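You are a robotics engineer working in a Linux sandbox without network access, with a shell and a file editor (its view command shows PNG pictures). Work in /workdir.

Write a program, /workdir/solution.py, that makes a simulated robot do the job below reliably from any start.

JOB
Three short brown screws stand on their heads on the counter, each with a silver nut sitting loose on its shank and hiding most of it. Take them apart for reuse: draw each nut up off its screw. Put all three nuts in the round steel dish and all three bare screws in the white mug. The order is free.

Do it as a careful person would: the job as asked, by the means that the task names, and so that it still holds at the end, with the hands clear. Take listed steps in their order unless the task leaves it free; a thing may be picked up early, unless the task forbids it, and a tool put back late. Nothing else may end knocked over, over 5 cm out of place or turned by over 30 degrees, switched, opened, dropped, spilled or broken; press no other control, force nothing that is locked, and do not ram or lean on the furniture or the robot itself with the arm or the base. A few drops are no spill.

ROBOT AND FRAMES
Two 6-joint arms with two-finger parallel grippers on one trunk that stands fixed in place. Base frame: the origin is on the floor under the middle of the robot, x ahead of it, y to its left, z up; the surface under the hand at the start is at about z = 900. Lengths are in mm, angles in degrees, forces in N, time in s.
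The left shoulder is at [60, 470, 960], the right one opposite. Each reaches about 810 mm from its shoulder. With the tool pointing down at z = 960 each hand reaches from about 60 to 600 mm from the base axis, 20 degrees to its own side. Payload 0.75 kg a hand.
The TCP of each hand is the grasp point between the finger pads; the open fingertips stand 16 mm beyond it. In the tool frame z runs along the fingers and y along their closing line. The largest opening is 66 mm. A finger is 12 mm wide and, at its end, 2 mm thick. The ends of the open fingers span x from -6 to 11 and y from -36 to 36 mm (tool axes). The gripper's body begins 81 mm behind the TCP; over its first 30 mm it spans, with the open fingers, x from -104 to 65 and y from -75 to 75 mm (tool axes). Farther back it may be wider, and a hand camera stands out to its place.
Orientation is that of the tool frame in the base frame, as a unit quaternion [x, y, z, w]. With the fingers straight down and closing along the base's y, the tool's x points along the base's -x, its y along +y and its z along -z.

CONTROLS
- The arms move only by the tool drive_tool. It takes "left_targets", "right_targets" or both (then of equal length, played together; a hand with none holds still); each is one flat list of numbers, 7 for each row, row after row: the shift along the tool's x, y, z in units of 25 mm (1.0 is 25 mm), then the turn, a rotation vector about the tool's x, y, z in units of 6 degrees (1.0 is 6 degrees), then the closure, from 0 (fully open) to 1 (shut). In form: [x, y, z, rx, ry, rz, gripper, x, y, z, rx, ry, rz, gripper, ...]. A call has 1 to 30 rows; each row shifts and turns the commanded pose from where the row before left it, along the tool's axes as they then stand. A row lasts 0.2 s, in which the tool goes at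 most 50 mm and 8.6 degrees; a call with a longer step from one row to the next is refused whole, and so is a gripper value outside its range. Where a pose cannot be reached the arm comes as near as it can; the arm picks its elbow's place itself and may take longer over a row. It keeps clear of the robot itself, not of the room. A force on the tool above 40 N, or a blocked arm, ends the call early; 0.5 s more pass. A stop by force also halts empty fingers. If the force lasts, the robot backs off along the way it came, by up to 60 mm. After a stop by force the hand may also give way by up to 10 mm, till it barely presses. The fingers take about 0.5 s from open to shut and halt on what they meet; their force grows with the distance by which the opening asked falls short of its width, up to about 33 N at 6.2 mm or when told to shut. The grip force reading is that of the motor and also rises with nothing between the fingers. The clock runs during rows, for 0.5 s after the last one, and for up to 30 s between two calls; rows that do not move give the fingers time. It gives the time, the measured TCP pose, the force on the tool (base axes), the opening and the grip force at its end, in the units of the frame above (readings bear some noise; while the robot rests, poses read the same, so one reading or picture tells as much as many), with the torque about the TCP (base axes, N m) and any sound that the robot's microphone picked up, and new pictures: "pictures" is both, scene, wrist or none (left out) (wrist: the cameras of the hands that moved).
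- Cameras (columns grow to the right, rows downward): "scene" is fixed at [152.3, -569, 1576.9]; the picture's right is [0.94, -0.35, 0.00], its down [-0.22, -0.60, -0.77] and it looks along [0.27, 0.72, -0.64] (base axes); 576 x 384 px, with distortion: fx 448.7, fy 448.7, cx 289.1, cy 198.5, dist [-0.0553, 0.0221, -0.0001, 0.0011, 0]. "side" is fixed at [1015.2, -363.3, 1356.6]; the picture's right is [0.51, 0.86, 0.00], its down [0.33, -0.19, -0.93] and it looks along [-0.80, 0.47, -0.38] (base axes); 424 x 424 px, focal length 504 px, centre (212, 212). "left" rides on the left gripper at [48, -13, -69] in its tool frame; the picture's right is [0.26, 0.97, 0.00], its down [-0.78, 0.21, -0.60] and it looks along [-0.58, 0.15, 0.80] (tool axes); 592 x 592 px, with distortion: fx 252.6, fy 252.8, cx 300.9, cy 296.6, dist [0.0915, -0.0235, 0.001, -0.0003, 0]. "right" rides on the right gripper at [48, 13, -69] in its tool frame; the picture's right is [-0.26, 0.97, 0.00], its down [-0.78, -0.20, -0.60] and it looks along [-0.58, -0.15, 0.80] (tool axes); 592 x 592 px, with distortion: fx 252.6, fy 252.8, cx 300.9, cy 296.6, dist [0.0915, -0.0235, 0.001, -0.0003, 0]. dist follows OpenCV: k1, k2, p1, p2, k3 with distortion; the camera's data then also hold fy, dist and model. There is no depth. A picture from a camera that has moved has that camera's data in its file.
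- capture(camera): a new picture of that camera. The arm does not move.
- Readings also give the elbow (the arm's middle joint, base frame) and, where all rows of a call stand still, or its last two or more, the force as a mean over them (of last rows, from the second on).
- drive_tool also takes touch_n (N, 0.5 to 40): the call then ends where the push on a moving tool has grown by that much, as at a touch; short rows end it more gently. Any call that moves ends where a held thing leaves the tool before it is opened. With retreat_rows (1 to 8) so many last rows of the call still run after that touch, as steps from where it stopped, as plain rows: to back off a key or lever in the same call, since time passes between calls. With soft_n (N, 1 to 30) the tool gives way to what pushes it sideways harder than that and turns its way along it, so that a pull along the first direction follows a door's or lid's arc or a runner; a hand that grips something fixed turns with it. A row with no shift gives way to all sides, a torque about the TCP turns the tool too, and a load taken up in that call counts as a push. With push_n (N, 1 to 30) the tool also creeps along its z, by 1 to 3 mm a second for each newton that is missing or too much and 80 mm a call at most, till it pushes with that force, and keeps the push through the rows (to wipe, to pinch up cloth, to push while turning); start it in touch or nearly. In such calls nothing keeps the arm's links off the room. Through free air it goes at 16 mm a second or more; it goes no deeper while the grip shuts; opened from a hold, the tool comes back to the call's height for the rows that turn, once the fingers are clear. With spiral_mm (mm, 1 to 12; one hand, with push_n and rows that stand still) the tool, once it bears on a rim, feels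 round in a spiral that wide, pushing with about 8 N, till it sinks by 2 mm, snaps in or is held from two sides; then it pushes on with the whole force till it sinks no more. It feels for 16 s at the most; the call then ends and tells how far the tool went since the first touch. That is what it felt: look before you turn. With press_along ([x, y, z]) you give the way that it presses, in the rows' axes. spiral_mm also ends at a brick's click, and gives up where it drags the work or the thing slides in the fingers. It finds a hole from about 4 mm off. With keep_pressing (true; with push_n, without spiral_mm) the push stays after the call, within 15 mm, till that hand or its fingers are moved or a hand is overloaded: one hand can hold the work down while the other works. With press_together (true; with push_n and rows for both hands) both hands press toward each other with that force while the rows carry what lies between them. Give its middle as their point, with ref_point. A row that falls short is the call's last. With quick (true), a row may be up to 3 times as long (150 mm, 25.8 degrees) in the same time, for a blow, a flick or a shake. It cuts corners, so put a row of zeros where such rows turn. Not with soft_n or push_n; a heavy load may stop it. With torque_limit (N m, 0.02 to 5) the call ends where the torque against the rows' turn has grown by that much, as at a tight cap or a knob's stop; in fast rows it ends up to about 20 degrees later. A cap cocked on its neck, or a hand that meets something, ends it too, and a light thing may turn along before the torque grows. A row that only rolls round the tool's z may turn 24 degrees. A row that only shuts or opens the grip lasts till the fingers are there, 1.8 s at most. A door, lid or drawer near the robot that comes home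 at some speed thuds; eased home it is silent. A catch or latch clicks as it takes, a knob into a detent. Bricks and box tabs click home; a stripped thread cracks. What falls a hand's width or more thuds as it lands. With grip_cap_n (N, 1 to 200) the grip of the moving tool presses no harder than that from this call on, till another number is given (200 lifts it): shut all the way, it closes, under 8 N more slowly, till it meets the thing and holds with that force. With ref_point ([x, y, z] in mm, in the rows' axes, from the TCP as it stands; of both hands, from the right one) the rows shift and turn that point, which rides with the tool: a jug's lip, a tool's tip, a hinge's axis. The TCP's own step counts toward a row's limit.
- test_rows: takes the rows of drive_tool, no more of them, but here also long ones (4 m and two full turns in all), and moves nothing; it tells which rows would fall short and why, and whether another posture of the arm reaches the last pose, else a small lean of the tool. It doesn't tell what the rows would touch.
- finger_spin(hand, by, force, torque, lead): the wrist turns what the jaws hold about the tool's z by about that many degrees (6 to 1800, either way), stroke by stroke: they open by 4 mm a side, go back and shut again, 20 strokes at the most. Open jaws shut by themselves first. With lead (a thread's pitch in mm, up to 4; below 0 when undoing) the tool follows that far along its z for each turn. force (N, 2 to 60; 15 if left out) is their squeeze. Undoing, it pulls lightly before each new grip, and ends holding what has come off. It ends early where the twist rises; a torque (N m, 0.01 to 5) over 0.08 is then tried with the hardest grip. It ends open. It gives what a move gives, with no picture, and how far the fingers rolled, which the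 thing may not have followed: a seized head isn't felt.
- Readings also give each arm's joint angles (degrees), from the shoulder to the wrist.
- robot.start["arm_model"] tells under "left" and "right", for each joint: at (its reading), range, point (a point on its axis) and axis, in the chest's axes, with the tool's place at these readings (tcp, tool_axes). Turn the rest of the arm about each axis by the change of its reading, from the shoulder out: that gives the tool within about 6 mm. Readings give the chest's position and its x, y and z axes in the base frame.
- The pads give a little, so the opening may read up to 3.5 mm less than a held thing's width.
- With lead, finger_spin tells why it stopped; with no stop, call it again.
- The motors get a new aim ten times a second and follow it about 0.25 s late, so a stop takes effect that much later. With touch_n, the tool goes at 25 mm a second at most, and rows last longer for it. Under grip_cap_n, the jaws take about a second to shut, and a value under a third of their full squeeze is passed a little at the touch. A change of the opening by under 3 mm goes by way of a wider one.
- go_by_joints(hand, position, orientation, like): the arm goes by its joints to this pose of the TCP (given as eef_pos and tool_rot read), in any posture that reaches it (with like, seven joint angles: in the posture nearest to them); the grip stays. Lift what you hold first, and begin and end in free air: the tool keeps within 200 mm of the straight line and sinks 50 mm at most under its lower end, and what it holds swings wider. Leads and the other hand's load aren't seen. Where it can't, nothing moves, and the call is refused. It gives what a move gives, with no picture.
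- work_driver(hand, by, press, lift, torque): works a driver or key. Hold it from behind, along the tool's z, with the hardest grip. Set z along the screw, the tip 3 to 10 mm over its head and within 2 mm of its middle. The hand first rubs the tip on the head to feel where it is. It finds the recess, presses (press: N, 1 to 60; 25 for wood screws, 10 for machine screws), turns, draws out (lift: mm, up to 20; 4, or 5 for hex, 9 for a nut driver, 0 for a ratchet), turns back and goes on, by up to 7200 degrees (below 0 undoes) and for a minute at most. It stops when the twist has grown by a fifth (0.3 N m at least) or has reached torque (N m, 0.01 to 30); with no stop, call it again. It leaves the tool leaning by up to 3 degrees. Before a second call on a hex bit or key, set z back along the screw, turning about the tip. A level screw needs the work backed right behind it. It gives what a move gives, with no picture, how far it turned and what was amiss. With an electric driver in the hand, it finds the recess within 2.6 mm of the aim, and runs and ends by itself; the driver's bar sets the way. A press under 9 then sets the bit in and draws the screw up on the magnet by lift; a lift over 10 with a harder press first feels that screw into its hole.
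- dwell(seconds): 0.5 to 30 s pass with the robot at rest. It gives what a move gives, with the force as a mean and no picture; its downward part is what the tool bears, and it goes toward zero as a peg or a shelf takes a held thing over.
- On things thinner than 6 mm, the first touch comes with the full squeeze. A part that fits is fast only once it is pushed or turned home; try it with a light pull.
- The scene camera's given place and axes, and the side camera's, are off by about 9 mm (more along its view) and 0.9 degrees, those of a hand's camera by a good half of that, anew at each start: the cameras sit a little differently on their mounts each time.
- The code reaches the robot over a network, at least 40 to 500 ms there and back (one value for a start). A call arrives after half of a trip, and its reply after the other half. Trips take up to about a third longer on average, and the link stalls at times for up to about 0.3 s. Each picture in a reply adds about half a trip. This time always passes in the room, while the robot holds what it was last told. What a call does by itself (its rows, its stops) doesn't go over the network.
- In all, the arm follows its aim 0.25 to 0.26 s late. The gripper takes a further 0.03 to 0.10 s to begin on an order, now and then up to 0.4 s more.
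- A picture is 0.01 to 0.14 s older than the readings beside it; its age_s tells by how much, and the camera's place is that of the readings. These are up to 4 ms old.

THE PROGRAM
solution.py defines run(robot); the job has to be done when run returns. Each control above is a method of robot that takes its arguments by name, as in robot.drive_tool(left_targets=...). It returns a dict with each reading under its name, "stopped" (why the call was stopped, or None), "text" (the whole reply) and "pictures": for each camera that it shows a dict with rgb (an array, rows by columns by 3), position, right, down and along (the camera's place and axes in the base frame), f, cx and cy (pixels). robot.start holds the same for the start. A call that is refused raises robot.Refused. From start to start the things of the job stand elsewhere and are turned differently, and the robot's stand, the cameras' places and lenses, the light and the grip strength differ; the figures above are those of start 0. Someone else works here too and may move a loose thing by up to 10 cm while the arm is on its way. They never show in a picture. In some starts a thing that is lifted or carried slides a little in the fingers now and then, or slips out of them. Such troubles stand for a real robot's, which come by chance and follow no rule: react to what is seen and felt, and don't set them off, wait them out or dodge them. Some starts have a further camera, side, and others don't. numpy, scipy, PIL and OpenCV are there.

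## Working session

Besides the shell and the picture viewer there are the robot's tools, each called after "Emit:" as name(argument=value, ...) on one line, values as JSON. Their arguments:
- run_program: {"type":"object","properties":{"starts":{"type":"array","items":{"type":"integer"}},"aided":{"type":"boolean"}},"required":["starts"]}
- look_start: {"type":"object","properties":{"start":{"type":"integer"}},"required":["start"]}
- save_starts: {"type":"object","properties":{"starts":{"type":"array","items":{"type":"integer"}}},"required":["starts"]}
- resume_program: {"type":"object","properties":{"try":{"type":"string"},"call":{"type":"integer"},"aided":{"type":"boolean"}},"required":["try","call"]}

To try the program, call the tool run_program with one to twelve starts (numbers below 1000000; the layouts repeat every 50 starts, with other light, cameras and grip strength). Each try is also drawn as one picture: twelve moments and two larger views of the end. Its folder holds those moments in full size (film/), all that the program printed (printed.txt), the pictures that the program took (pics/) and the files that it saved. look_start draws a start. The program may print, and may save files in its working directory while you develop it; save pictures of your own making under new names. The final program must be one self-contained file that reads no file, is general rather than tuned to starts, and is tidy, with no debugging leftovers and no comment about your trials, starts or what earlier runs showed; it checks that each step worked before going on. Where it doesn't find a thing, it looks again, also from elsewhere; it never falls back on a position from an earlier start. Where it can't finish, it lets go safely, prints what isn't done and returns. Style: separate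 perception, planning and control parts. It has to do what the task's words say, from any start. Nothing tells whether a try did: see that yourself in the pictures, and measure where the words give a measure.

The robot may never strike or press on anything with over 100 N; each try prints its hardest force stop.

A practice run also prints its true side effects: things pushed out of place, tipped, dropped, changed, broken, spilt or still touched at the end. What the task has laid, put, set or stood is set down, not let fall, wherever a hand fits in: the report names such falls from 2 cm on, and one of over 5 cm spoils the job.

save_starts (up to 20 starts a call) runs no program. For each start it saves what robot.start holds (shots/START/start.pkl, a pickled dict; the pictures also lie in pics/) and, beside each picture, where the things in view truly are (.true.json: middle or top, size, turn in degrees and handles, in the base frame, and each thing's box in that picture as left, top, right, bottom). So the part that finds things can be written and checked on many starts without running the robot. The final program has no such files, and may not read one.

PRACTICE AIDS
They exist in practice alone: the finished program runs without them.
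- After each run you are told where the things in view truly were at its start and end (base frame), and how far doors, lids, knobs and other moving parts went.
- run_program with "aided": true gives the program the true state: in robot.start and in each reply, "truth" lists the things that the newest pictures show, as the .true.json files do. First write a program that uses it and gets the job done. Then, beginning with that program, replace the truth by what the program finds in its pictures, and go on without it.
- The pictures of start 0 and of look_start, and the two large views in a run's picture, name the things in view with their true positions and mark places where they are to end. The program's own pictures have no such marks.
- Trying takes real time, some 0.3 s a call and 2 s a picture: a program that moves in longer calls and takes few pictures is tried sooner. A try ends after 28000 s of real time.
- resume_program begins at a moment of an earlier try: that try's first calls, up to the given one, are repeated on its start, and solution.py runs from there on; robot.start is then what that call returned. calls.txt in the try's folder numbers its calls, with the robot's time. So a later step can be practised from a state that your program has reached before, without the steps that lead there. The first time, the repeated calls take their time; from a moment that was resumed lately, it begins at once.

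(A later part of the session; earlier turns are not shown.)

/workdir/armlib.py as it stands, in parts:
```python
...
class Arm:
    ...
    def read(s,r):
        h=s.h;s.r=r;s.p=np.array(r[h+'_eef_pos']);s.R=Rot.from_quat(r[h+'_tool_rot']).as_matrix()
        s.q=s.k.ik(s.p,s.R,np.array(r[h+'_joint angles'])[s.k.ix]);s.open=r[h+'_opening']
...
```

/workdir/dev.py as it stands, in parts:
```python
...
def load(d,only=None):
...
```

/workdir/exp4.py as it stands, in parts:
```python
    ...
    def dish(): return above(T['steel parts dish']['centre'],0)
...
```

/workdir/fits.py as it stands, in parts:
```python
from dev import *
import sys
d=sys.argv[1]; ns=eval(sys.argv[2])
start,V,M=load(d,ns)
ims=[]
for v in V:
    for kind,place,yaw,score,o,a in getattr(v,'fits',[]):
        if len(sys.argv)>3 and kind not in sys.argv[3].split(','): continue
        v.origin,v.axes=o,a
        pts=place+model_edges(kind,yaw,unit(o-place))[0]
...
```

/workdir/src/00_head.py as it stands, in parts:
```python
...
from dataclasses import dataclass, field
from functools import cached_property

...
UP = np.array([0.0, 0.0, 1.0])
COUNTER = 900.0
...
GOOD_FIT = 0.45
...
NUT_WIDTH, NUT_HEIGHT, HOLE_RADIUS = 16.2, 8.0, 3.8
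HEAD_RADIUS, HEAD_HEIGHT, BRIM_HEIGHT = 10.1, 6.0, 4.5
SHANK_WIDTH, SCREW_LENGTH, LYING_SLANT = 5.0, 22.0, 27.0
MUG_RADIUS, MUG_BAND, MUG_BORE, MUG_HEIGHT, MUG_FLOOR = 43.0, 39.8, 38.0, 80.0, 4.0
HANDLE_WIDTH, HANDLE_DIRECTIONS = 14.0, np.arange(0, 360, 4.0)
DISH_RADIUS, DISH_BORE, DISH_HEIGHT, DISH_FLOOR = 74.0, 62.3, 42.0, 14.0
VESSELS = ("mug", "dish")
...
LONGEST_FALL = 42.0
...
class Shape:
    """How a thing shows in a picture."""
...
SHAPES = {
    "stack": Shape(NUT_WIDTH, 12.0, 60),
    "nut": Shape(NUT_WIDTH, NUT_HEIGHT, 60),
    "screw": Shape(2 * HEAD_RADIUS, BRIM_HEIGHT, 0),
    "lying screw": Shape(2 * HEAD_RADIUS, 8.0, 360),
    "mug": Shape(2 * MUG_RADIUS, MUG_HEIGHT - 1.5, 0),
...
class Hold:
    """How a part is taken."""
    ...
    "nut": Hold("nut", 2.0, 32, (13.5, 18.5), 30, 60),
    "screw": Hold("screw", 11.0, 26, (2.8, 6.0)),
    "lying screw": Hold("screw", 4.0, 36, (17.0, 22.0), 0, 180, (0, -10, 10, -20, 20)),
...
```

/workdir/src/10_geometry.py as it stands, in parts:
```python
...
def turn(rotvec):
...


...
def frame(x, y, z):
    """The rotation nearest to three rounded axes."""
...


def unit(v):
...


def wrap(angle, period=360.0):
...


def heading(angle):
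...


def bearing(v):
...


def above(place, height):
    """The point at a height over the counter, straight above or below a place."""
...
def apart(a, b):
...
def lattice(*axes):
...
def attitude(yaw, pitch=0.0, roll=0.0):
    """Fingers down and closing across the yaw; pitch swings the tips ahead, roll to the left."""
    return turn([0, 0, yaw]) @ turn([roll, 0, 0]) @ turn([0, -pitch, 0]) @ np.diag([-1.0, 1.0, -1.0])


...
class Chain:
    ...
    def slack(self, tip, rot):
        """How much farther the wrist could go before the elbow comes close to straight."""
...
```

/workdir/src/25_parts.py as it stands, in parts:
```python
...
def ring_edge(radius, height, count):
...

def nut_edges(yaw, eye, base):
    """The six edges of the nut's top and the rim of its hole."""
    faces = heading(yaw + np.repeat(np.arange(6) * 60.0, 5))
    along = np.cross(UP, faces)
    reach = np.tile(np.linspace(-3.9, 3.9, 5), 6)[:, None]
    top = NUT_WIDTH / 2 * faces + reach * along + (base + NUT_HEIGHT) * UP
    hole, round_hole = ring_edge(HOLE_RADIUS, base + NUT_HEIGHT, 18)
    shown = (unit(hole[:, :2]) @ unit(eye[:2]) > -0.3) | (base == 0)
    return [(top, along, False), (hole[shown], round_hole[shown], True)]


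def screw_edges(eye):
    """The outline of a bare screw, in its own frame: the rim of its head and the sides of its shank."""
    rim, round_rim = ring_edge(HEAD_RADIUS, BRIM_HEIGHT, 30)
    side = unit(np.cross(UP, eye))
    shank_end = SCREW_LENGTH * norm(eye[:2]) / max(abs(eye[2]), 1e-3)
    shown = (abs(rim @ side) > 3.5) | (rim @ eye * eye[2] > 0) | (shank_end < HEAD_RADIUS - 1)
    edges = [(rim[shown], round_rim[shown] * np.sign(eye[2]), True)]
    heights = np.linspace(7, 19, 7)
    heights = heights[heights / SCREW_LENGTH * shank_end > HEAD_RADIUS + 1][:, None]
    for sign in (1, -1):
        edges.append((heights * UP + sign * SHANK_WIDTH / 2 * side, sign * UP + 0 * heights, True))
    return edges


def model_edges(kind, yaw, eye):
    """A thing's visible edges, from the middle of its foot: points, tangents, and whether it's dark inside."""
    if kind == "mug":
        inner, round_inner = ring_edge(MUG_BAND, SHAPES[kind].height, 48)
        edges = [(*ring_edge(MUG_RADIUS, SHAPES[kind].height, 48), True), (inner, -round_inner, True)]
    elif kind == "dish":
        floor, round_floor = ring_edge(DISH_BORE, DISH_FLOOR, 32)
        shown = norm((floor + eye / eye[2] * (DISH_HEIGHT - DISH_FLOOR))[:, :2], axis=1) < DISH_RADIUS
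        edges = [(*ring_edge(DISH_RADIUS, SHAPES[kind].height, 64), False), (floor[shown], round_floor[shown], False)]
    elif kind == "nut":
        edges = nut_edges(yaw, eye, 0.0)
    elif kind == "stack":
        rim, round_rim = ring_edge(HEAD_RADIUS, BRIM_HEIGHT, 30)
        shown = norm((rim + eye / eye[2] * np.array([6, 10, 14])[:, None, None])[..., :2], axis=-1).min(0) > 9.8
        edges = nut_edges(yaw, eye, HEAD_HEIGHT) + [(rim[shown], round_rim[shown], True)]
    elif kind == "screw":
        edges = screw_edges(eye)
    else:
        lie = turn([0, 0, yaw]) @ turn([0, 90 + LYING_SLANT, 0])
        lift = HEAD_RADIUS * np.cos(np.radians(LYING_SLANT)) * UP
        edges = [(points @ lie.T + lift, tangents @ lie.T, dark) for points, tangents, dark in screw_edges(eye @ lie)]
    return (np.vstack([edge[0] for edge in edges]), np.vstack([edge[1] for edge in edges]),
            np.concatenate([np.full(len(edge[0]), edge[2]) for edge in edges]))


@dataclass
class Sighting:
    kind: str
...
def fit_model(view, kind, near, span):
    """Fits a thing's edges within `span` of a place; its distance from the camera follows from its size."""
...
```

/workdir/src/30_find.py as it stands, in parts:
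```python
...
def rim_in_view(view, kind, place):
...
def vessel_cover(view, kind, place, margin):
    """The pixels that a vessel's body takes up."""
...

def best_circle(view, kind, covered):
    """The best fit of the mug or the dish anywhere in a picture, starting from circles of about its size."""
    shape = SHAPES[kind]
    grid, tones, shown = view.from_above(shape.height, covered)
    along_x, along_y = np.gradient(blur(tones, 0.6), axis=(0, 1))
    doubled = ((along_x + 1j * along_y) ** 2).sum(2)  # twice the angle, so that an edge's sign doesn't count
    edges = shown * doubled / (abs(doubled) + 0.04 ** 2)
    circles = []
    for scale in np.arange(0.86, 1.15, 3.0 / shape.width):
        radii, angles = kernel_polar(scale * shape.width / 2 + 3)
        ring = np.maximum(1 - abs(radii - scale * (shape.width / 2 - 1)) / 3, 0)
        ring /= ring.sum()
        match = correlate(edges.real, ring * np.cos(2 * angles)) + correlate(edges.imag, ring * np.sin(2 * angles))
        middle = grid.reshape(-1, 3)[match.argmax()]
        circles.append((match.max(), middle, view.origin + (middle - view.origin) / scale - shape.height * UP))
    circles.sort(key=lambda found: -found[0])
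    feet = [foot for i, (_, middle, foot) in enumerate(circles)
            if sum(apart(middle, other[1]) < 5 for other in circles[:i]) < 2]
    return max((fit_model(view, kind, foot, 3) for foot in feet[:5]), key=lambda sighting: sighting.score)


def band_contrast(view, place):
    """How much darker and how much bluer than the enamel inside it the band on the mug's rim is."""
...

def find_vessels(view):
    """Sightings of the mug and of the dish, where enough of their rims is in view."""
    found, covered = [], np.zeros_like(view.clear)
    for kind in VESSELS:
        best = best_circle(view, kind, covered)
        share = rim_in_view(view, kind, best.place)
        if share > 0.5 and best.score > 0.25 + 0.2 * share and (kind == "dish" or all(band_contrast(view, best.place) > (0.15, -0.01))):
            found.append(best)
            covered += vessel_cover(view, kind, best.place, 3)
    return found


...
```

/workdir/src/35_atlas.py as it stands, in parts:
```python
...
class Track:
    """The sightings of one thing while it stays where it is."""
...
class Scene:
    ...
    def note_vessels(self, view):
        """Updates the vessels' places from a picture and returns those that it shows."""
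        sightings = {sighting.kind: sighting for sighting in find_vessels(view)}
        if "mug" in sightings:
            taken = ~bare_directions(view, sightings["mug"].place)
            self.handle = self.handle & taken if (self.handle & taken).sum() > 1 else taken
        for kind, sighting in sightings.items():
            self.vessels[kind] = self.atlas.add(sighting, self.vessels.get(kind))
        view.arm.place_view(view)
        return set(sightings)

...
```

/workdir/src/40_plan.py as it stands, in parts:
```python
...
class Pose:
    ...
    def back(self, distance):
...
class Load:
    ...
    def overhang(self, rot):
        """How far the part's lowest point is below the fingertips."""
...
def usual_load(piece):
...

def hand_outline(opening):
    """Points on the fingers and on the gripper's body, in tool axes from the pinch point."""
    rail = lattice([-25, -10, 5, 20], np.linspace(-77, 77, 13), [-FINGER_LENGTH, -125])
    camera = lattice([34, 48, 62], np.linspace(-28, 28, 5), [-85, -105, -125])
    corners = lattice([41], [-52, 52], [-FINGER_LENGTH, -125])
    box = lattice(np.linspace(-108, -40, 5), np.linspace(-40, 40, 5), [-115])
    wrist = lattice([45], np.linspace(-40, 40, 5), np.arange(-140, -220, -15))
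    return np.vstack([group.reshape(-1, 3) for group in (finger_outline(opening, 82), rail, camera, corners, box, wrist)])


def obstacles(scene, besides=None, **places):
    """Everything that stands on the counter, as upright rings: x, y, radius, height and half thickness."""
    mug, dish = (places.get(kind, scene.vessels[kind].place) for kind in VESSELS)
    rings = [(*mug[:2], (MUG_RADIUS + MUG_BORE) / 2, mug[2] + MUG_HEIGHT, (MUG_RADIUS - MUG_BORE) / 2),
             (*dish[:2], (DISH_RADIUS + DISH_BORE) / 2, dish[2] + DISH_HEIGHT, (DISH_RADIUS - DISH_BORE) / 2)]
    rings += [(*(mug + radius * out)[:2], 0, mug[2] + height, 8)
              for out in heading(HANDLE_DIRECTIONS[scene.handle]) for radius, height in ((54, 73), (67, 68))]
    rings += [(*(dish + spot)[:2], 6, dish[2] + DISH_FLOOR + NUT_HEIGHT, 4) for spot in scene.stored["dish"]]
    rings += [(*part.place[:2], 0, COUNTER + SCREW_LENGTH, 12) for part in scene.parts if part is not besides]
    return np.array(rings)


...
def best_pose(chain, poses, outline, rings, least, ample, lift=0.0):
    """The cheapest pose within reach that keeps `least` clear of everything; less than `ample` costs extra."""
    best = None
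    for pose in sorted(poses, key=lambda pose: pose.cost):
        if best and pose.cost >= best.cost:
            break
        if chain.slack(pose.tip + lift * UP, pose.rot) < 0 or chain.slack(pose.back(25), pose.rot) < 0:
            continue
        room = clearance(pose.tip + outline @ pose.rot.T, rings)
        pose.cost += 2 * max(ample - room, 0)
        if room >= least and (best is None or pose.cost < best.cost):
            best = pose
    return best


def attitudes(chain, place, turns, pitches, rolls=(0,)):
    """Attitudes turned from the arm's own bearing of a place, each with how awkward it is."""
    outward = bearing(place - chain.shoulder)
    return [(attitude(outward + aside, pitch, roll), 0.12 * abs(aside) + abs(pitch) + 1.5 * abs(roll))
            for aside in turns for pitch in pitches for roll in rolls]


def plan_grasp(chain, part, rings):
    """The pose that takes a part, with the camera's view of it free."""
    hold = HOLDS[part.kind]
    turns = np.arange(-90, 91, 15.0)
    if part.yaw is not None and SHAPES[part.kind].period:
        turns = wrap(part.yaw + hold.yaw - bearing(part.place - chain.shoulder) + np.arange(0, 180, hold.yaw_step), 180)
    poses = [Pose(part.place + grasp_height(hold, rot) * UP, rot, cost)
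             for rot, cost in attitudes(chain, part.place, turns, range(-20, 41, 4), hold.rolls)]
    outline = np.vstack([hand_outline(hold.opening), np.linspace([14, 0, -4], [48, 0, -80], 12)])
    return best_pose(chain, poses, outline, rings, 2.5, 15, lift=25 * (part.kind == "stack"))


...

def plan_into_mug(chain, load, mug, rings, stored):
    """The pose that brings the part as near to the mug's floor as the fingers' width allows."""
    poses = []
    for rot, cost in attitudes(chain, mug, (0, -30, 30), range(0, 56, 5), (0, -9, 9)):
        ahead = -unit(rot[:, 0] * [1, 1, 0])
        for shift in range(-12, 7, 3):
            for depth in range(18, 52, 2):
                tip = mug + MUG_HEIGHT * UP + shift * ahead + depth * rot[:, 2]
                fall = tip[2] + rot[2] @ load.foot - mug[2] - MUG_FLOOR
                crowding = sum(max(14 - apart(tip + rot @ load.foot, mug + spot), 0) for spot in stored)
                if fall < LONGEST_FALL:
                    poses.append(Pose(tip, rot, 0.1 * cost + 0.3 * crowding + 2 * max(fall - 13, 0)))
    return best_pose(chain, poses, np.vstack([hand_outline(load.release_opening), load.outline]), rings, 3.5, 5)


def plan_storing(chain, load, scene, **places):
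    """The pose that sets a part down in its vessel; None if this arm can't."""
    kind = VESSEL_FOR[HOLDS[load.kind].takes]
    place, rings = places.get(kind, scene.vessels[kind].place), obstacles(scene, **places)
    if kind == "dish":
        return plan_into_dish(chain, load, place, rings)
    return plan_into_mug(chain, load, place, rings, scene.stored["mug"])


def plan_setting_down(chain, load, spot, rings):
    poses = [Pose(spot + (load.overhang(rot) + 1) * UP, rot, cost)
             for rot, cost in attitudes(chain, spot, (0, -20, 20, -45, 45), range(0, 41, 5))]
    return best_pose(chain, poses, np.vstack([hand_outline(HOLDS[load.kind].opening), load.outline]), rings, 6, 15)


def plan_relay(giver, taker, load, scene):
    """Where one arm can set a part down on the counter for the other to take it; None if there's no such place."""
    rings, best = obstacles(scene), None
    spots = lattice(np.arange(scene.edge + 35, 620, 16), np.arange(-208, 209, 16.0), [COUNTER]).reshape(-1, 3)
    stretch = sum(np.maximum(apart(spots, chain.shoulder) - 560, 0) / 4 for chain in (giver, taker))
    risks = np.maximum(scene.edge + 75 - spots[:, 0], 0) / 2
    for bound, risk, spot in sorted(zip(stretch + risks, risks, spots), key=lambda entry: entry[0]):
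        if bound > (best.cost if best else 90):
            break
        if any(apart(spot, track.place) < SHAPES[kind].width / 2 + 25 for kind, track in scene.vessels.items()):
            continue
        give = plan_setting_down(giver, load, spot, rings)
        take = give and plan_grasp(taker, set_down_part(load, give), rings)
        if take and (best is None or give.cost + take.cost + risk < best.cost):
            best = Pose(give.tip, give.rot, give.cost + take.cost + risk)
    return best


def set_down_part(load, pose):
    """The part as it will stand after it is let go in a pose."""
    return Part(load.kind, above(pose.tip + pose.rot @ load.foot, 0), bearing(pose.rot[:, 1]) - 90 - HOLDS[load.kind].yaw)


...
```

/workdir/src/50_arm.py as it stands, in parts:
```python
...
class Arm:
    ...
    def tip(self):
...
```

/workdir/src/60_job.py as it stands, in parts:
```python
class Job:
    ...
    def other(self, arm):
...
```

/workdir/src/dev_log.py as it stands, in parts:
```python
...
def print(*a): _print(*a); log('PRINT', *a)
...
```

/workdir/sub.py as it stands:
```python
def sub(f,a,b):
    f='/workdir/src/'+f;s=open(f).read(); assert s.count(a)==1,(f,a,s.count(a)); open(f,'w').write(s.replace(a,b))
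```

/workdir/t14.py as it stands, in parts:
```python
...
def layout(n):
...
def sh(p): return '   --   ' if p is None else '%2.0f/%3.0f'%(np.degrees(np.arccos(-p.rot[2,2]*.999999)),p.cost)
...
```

```bash
cd /workdir; python3 - <<'E'
from sub import sub
s=open('src/25_parts.py').read()
i=s.index('def nut_edges');j=s.index('def screw_edges')
s=s[:i]+'''def nut_edges(eye, base):
    """The edges of a nut's top and hole and of the flats that face the eye, in its own frame."""
    faces = heading(np.repeat(np.arange(6) * 60.0, 5))
    along = np.cross(UP, faces)
    reach = np.tile(np.linspace(-3.9, 3.9, 5), 6)[:, None]
    hexagon, chamfer = NUT_WIDTH / 2 * faces + reach * along + base * UP, 0.03 * reach ** 2 * UP
    facing = faces @ eye > 0.15
    edges = [(hexagon + NUT_HEIGHT * UP - chamfer, along, False), ((hexagon + chamfer)[facing], along[facing], False)]
    if eye[2] > 0.35:
        hole, round_hole = ring_edge(HOLE_RADIUS, base + NUT_HEIGHT, 18)
        shown = (unit(hole[:, :2]) @ unit(eye[:2]) > -0.3) | (base == 0)
        edges.append((hole[shown], round_hole[shown], True))
    if eye[2] < 0.7:
        corners = NUT_WIDTH / np.sqrt(3) * heading(np.arange(30, 360, 60.0))
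        heights = (base + np.linspace(2, NUT_HEIGHT - 2, 4))[:, None]
        for corner in corners[np.argsort(corners @ np.cross(UP, eye))[[0, -1]]]:
            edges.append((corner + heights * UP, UP + 0 * heights, False))
    return edges


'''+s[j:]
i=s.index('def model_edges');j=s.index('@dataclass\nclass Sighting')
s=s[:i]+'''def stack_edges(eye):
    rim, round_rim = ring_edge(HEAD_RADIUS, BRIM_HEIGHT, 30)
    shown = norm((rim + eye / eye[2] * np.array([6, 10, 14])[:, None, None])[..., :2], axis=-1).min(0) > 9.8
    return nut_edges(eye, HEAD_HEIGHT) + [(rim[shown], round_rim[shown], True)]


def mug_edges():
    inner, round_inner = ring_edge(MUG_BAND, SHAPES["mug"].height, 48)
    return [(*ring_edge(MUG_RADIUS, SHAPES["mug"].height, 48), True), (inner, -round_inner, True)]


def dish_edges(eye):
    floor, round_floor = ring_edge(DISH_BORE, DISH_FLOOR, 32)
    shown = norm((floor + eye / eye[2] * (DISH_HEIGHT - DISH_FLOOR))[:, :2], axis=1) < DISH_RADIUS
    return [(*ring_edge(DISH_RADIUS, SHAPES["dish"].height, 64), False), (floor[shown], round_floor[shown], False)]


def model_edges(kind, yaw, eye):
    """A thing's visible edges, from the middle of its foot: points, tangents, and whether it's dark inside."""
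    axes, origin = turn([0, 0, yaw]), np.zeros(3)
    if kind == "lying screw":
        axes = axes @ turn([0, 90 + LYING_SLANT, 0])
        origin = HEAD_RADIUS * np.cos(np.radians(LYING_SLANT)) * UP - BRIM_HEIGHT * axes[:, 2]
        edges = screw_edges(eye @ axes)
    elif kind == "nut on edge":
        axes = axes @ turn([0, np.copysign(90, eye @ axes[:, 0]), 0])
        origin = NUT_WIDTH / 2 * UP - NUT_HEIGHT / 2 * axes[:, 2]
        edges = nut_edges(eye @ axes, 0.0)
    elif kind == "nut":
        edges = nut_edges(eye @ axes, 0.0)
    elif kind == "mug":
        edges = mug_edges()
    else:
        edges = {"stack": stack_edges, "screw": screw_edges, "dish": dish_edges}[kind](eye @ axes)
    return (origin + np.vstack([edge[0] for edge in edges]) @ axes.T, np.vstack([edge[1] for edge in edges]) @ axes.T,
            np.concatenate([np.full(len(edge[0]), edge[2]) for edge in edges]))


'''+s[j:]
open('src/25_parts.py','w').write(s)

sub('00_head.py','''    "screw": Shape(2''','''    "nut on edge": Shape(NUT_WIDTH, NUT_WIDTH / 2, 180),
    "screw": Shape(2''')
sub('00_head.py','''    "screw": Hold(''','''    "nut on edge": Hold("nut", 6.0, 28, (6.0, 9.0), 90, 180, (0, -10, 10, -20, 20)),
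    "screw": Hold(''')

sub('30_find.py','''def best_circle(view, kind, covered):
    """The best fit of the mug or the dish anywhere in a picture, starting from circles of about its size."""''','''def likely_feet(view, kind, covered):
    """Places at which the mug or the dish may stand, from circles of about its size in a picture."""''')
sub('30_find.py','''    feet = [foot for i, (_, middle, foot) in enumerate(circles)
            if sum(apart(middle, other[1]) < 5 for other in circles[:i]) < 2]
    return max((fit_model(view, kind, foot, 3) for foot in feet[:5]), key=lambda sighting: sighting.score)
''','''    return [foot for i, (_, middle, foot) in enumerate(circles)
            if sum(apart(middle, other[1]) < 5 for other in circles[:i]) < 2][:5]
''')
sub('30_find.py','''def find_vessels(view):
    """Sightings of the mug and of the dish, where enough of their rims is in view."""
    found, covered = [], np.zeros_like(view.clear)
    for kind in VESSELS:
        best = best_circle(view, kind, covered)
        share = rim_in_view(view, kind, best.place)
        if share > 0.5 and best.score > 0.25 + 0.2 * share and (kind == "dish" or all(band_contrast(view, best.place) > (0.15, -0.01))):
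            found.append(best)
            covered += vessel_cover(view, kind, best.place, 3)
    return found
''','''def find_vessels(view, known):
    """Sightings of the mug and of the dish, where enough of their rims is in view."""
    found, covered = {}, np.zeros_like(view.clear)
    for kind in VESSELS:
        fits = [fit_model(view, kind, foot, 3) for foot in likely_feet(view, kind, covered)]
        fits += [fit_model(view, kind, known[kind].place, 8)] if kind in known else []
        fits = [fit for fit in fits if fit.score > GOOD_FIT and fit.share > 0.5
                and abs(fit.place[2] - COUNTER) < 8 + 0.06 * norm(fit.place - view.origin)
                and (kind == "dish" or all(band_contrast(view, fit.place) > (0.15, -0.01)))]
        if fits:
            found[kind] = max(fits, key=lambda fit: fit.score)
            covered += vessel_cover(view, kind, found[kind].place, 3)
    return found
''')
sub('35_atlas.py','sightings = {sighting.kind: sighting for sighting in find_vessels(view)}','sightings = find_vessels(view, self.vessels)')
E
python3 fits.py runs/011_start6 '[22,24,25,50,51,52]' screw
```

```text
(no output)
```

View /workdir/v/fits.png

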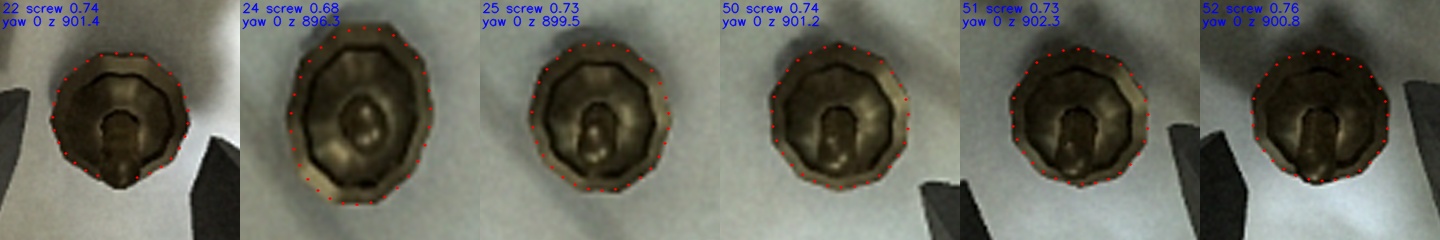

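```bash
cd /workdir; python3 - <<'E'
from sub import sub
s=open('src/40_plan.py').read()
i=s.index('def plan_into_mug');j=s.index('def plan_storing')
s=s[:i]+'''def plan_into_mug(chain, load, mug, rings, stored):
    """The pose that brings the part as near to a free spot on the mug's floor as the fingers' width allows."""
    poses = []
    shifts, depths = lattice(np.arange(-12, 7, 3.0), np.arange(18, 50, 2.0)).reshape(-1, 2, 1).transpose(1, 0, 2)
    for rot, cost in attitudes(chain, mug, (0, -30, 30), range(-15, 56, 5), (0, -7, 7, -14, 14)):
        tips = mug + MUG_HEIGHT * UP - shifts * unit(rot[:, 0] * [1, 1, 0]) + depths * rot[:, 2]
        feet = tips + rot @ load.foot - mug
        falls = feet[:, 2] - MUG_FLOOR
        crowding = np.maximum(12 - norm(feet[:, :2], axis=1), 0) + sum(np.maximum(20 - apart(feet, spot), 0) for spot in stored)
        costs = 0.05 * cost + 0.6 * crowding + 2 * np.maximum(falls - 15, 0)
        poses += [Pose(tips[i], rot, costs[i]) for i in np.flatnonzero((falls < LONGEST_FALL) & (chain.slack(tips, rot) > 0))]
    return best_pose(chain, poses, np.vstack([hand_outline(load.release_opening), load.outline]), rings, 3.5, 6)


'''+s[j:]
i=s.index('def plan_setting_down');j=s.index('def set_down_part')
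s=s[:i]+'''def plan_setting_down(chain, load, spot, rings):
    poses = [Pose(spot + (load.overhang(rot) + 1.5) * UP, rot, cost)
             for rot, cost in attitudes(chain, spot, (0, -15, 15, -30, 30, -50, 50), range(0, 46, 5))]
    return best_pose(chain, poses, np.vstack([hand_outline(load.release_opening + 6), load.outline]), rings, 6, 15)


def plan_relay(giver, taker, load, scene):
    """Where one arm can set a part down on the counter for another to take it; None if there's no such place."""
    rings, best = obstacles(scene), None
    spots = lattice(np.arange(scene.edge + 24, 620, 12), np.arange(-216, 217, 12.0), [COUNTER]).reshape(-1, 3)
    for kind, track in scene.vessels.items():
        spots = spots[apart(spots, track.place) > SHAPES[kind].width / 2 + 25]
    tilts = [np.maximum(apart(spots, chain.shoulder) - 565, 0) / 4 for chain in (giver, taker)]
    risks = np.maximum(scene.edge + 80 - spots[:, 0], 0) / 2
    for bound, risk, spot in sorted(zip(tilts[0] / 2 + tilts[1] + risks, risks, spots), key=lambda entry: entry[0]):
        if bound > (best.cost - 5 if best else 90):
            break
        give = plan_setting_down(giver, load, spot, rings)
        take = give and plan_grasp(taker, set_down_part(load, give), rings, least=6)
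        if take and (best is None or give.cost / 2 + take.cost + risk < best.cost):
            best = Pose(give.tip, give.rot, give.cost / 2 + take.cost + risk)
    return best


'''+s[j:]
open('src/40_plan.py','w').write(s)
sub('40_plan.py','def plan_grasp(chain, part, rings):','def plan_grasp(chain, part, rings, least=1.5):')
sub('40_plan.py','outline, rings, 2.5, 15,','outline, rings, least, 15,')
sub('40_plan.py','''def hand_outline''','''@cache
def hand_outline''')
sub('00_head.py','import cached_property','import cache, cached_property')
sub('40_plan.py','''(DISH_RADIUS + DISH_BORE) / 2, dish[2] + DISH_HEIGHT, (DISH_RADIUS - DISH_BORE) / 2)]''','''DISH_RADIUS - 3, dish[2] + DISH_HEIGHT, 4),
             (*dish[:2], DISH_BORE + 4, dish[2] + (DISH_FLOOR + DISH_HEIGHT) / 2, 4)]''')
sub('40_plan.py','''    best = None
    for pose in sorted(poses, key=lambda pose: pose.cost):
        if best and pose.cost >= best.cost:
            break
        if chain.slack(pose.tip + lift * UP, pose.rot) < 0 or chain.slack(pose.back(25), pose.rot) < 0:
            continue
''','''    best = None
    for pose in sorted(poses, key=lambda pose: pose.cost):
        if best and pose.cost >= best.cost:
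            break
        if chain.slack(np.array([pose.tip, pose.tip + lift * UP, pose.back(25)]), pose.rot).min() < 0:
            continue
''')
sub('10_geometry.py','''    return turn([0, 0, yaw]) @ turn([roll, 0, 0]) @ turn([0, -pitch, 0]) @ np.diag([-1.0, 1.0, -1.0])''','''    angles = np.stack(np.broadcast_arrays(yaw, roll, 180 - pitch), -1)
    return Rotation.from_euler("ZXY", angles, degrees=True).as_matrix()''')
sub('40_plan.py','''    outward = bearing(place - chain.shoulder)
    return [(attitude(outward + aside, pitch, roll), 0.12 * abs(aside) + abs(pitch) + 1.5 * abs(roll))
            for aside in turns for pitch in pitches for roll in rolls]''','''    aside, pitch, roll = lattice(turns, pitches, rolls).reshape(-1, 3).T
    return zip(attitude(bearing(place - chain.shoulder) + aside, pitch, roll), 0.12 * abs(aside) + abs(pitch) + 1.5 * abs(roll))''')
E
python3 t14.py; cat > t22.py <<'E'
from t14 import *
from multiprocessing import Pool
def one(i):
    rng=np.random.default_rng(i);arms,S=layout(0);L,R=[a.chain for a in arms]
    off=np.array([rng.choice([-50,0,50]),rng.choice([0,50]),0])
    for p in S.parts:p.place=p.place+off
    S.edge=266+off[0]+15
    while 1:
        m=above([rng.uniform(350,570),rng.uniform(-150,-40)],0)+off*[0,1,0];d=above([rng.uniform(300,590),rng.uniform(0,100)],0)+off*[0,1,0];y=rng.uniform(-60,110)
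        k=rng.integers(3)
        if k==1:m+=heading(rng.uniform(0,360))*rng.uniform(50,100)
        if k==2:d+=heading(rng.uniform(0,360))*rng.uniform(50,100)
        h=m+60*heading(y)
        if apart(m,d)>135 and apart(h,d)>105 and m[0]>S.edge+50 and d[0]>S.edge+70 and all(apart(p.place,m)>75 and apart(p.place,h)>45 and apart(p.place,d)>105 for p in S.parts):break
    S.vessels=dict(mug=Track(m),dish=Track(d));S.handle=abs(wrap(HANDLE_DIRECTIONS-y))<18
    g=[plan_grasp(L if p.place[1]>0 else R,p,obstacles(S,p)) for p in S.parts]
    nut,scr=usual_load('nut'),usual_load('screw');t=time.time()
    mm=[plan_storing(c,scr,S) for c in(L,R)];dd=[plan_storing(c,nut,S) for c in(L,R)];t1=time.time()
    r=[plan_relay(L,R,scr,S),plan_relay(R,L,nut,S)]
    bad=not all(g) or not any(mm) or not any(dd) or not all(r) or max(x.cost for x in g+r)>55
    return bad,' '.join(map(str,[i,k,off[:2],m[:2].round(),round(y),d[:2].round(),'G',*map(sh,g),'| mug',*map(sh,mm),'| dish',*map(sh,dd),'| relay',*[sh(x)+str(x and x.tip[:2].round()) for x in r],'t %.1f %.1f'%(t1-t,time.time()-t1)]))
for b,s in Pool(2).imap(one,range(120)):
    if b:print(s)
E
time python3 t22.py
```

```text
 0 mug [409. -75.] dish [504.  87.] G  0/  1  0/  0  0/  0 | mug 30/ 42  5/  8 fall 16 | dish  5/  5    --    | relay  0/ 10[351.  12.] 10/  6[363.  36.] t 0.0 0.4 0.1 0.5
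 1 mug [512. -76.] dish [522.  90.] G  0/  2  0/  0  4/ 11 | mug    --    20/ 15 fall 17 | dish  5/  5    --    | relay  5/  2[363. -12.]  5/  3[363.  12.] t 0.0 0.1 0.0 0.0
 2 mug [ 377. -118.] dish [353.  73.] G  0/  2  0/  1  0/  1 | mug 35/ 58  5/  8 fall 16 | dish  0/  0 10/ 10 | relay  5/  5[313. -36.]  0/ 15[289. -48.] t 0.0 0.6 0.0 0.5
 3 mug [359. -42.] dish [370. 125.] G  0/  5  0/  0  0/  1 | mug 15/ 11  5/  8 fall 16 | dish  0/  0 25/ 25 | relay 45/ 33[495. -72.] 45/ 33[507.  96.] t 0.0 0.1 0.0 3.5
 4 mug [430.   8.] dish [584.  56.] G  0/  1  0/  0  0/  0 | mug 15/ 11 20/ 15 fall 17 | dish 25/ 25    --    | relay 35/ 24[ 401. -108.] 45/ 30[401. 144.] t 0.0 0.1 0.0 0.9
 5 mug [400. -45.] dish [432. 143.] G  0/  6  0/  1  8/  8 | mug 20/ 24 10/  9 fall 16 | dish  0/  0 40/ 54 | relay  0/ 44[353.  48.] 15/ 44[353.  48.] t 0.0 0.2 0.0 3.7
 6 mug [425. -77.] dish [306. 120.] G  0/  3  0/  0  4/ 10 | mug 35/ 51 10/  9 fall 16 | dish  0/  0 15/ 19 | relay  5/  2[313. -24.]  0/  4[313. -24.] t 0.0 0.5 0.0 0.0
 7 mug [395. -78.] dish [489.  98.] G  0/  1  0/  7  0/  0 | mug 30/ 42  5/  8 fall 16 | dish  0/  0 40/ 55 | relay  0/ 12[363.  24.] 10/  9[363.  36.] t 0.0 0.4 0.0 0.5
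 8 mug [ 533. -147.] dish [491.  31.] G  0/  1  0/  1  0/  0 | mug    --    10/  9 fall 16 | dish 10/ 13 25/ 25 | relay  5/  2[363. -12.]  5/  5[363.  12.] t 0.0 0.0 0.0 0.0
 9 mug [469. -75.] dish [379.  94.] G  0/  1  0/  0  0/  0 | mug    --    10/  9 fall 16 | dish  0/  0 20/ 20 | relay 10/  5[363. -24.]  0/ 12[351. -36.] t 0.0 0.3 0.0 0.1
10 mug [356. -81.] dish [525.  52.] G  0/  1  0/  1  0/  0 | mug 25/ 27  5/  8 fall 16 | dish 15/ 15 40/ 40 | relay  0/ 14[351.  36.] 15/ 11[363.  60.] t 0.0 0.2 0.0 1.2
11 mug [ 438. -111.] dish [487.  85.] G  0/  1  0/  0  0/  0 | mug    --     5/  8 fall 16 | dish  0/  0 40/ 42 | relay  5/  2[363. -12.]  5/  3[363.  12.] t 0.0 0.2 0.0 0.0
12 mug [ 423. -148.] dish [309.   3.] G  0/  1  0/  1  0/  3 | mug    --     5/  8 fall 16 | dish  0/  0  0/  0 | relay 25/ 14[ 313. -120.] 25/ 16[409.  84.] t 0.0 0.1 0.0 0.9
13 mug [464. -83.] dish [517.  74.] G  0/  1  0/  0  0/  0 | mug    --    10/  9 fall 16 | dish 10/ 10    --    | relay  5/  2[363. -12.]  5/  3[363.  12.] t 0.0 0.2 0.0 0.0
14 mug [ 536. -133.] dish [398.  32.] G  0/  1  0/  1  0/  0 | mug    --    15/ 11 fall 16 | dish  0/  0 10/ 10 | relay 20/ 12[363. -84.]  0/ 27[ 363. -108.] t 0.0 0.1 0.0 0.3
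15 mug [435. -63.] dish [401. 132.] G  0/  3  0/  0  0/  6 | mug 30/ 47 10/  9 fall 16 | dish  0/  0 40/ 40 | relay  0/  0[313. -12.]  0/  0[313. -12.] t 0.0 0.4 0.0 0.0
16 mug [482. -70.] dish [452. 135.] G  0/  2  0/  4  0/  7 | mug    --    15/ 11 fall 16 | dish  0/  0 40/ 55 | relay  5/  2[363. -12.]  5/  3[363.  12.] t 0.0 0.2 0.0 0.0
17 mug [ 563. -123.] dish [416.  76.] G  0/  1  0/  0  0/ 10 | mug    --    20/ 17 fall 17 | dish  0/  0 20/ 20 | relay 20/ 10[413. -48.]  0/ 25[401. -60.] t 0.0 0.1 0.0 0.1
18 mug [ 392. -102.] dish [405.  86.] G  0/  2  0/  6  0/  1 | mug 35/ 51  5/  8 fall 16 | dish  0/  0 25/ 25 | relay  5/  2[313. -24.]  0/  4[313. -24.] t 0.0 0.5 0.0 0.0
19 mug [ 404. -138.] dish [394.  17.] G  0/  1  0/  1  0/  0 | mug    --     5/  8 fall 16 | dish  0/  0  5/  5 | relay 10/ 29[315. -60.] 40/ 26[363. 168.] t 0.0 0.1 0.0 0.9
10 0 [50 50] [567. -11.] 18 [544. 130.] G  0/  1  0/  1  8/  8 | mug    --       --    | dish  5/  5    --    | relay 20/ 10[415. -48.] 20/ 12[415.  48.] t 0.3 0.0
15 2 [50 50] [565. -14.] 100 [639. 116.] G  0/  1  0/  1  8/  8 | mug    --       --    | dish 35/ 35    --    | relay 20/ 10[415. -48.] 20/ 12[415.  48.] t 0.4 0.0
17 1 [50 50] [596. -62.] 1 [416.  70.] G  0/  1  0/  1  8/  8 | mug    --       --    | dish  0/  0 20/ 20 | relay 20/ 12[415. -48.]  0/ 32[403. -84.] t 0.5 0.3
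35 1 [-50   0] [601. -60.] 1 [347.  98.] G  0/  2  0/  1  0/  1 | mug    --       --    | dish  0/  0 15/ 18 | relay  5/  2[315. -24.]  0/  5[327. -24.] t 0.4 0.0
52 1 [50 50] [611.  -7.] -47 [437.  62.] G  0/  1  0/  1  8/  8 | mug    --       --    | dish  0/  0 20/ 20 | relay 25/ 14[415. -60.]  0/ 31[403. -84.] t 0.0 0.3
53 1 [50  0] [632. -50.] 95 [402.  11.] G  0/  1  0/  0  0/  0 | mug    --       --    | dish  0/  0  5/  5 | relay 40/ 22[ 439. -120.] 45/ 43[379. 156.] t 0.0 1.0
59 2 [50 50] [560. -14.] -10 [631. 114.] G  0/  1  0/  1  8/  8 | mug    --       --    | dish 30/ 30    --    | relay 20/ 10[415. -48.] 20/ 12[415.  48.] t 0.5 0.0
61 1 [0 0] [625. -85.] 36 [356.  27.] G  0/  1  0/  0  0/  0 | mug    --       --    | dish  0/  0  5/  5 | relay 25/ 13[365. -96.] 30/ 33[497.  36.] t 0.3 1.3
69 1 [-50  50] [595.  -7.] 63 [505. 146.] G  0/  3  0/  0  0/  1 | mug    --       --    | dish  0/  0    --    | relay  5/  2[315. -24.]  0/  4[315. -24.] t 0.1 0.0
109 0 [ 0 50] [570.   8.] -25 [451. 117.] G  0/  2  0/  0  0/  1 | mug    --       --    | dish  0/  0 40/ 40 | relay  5/  2[365. -12.]  5/  3[365.  12.] t 0.3 0.0
118 1 [ 0 50] [ 621. -101.] -54 [362. 103.] G  0/  2  0/  0  0/  1 | mug    --       --    | dish  0/  0 20/ 20 | relay  5/  4[365. -12.]  0/  9[365. -24.] t 0.5 0.1
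real	1m6.424s
user	2m11.046s
sys	0m0.207s
```

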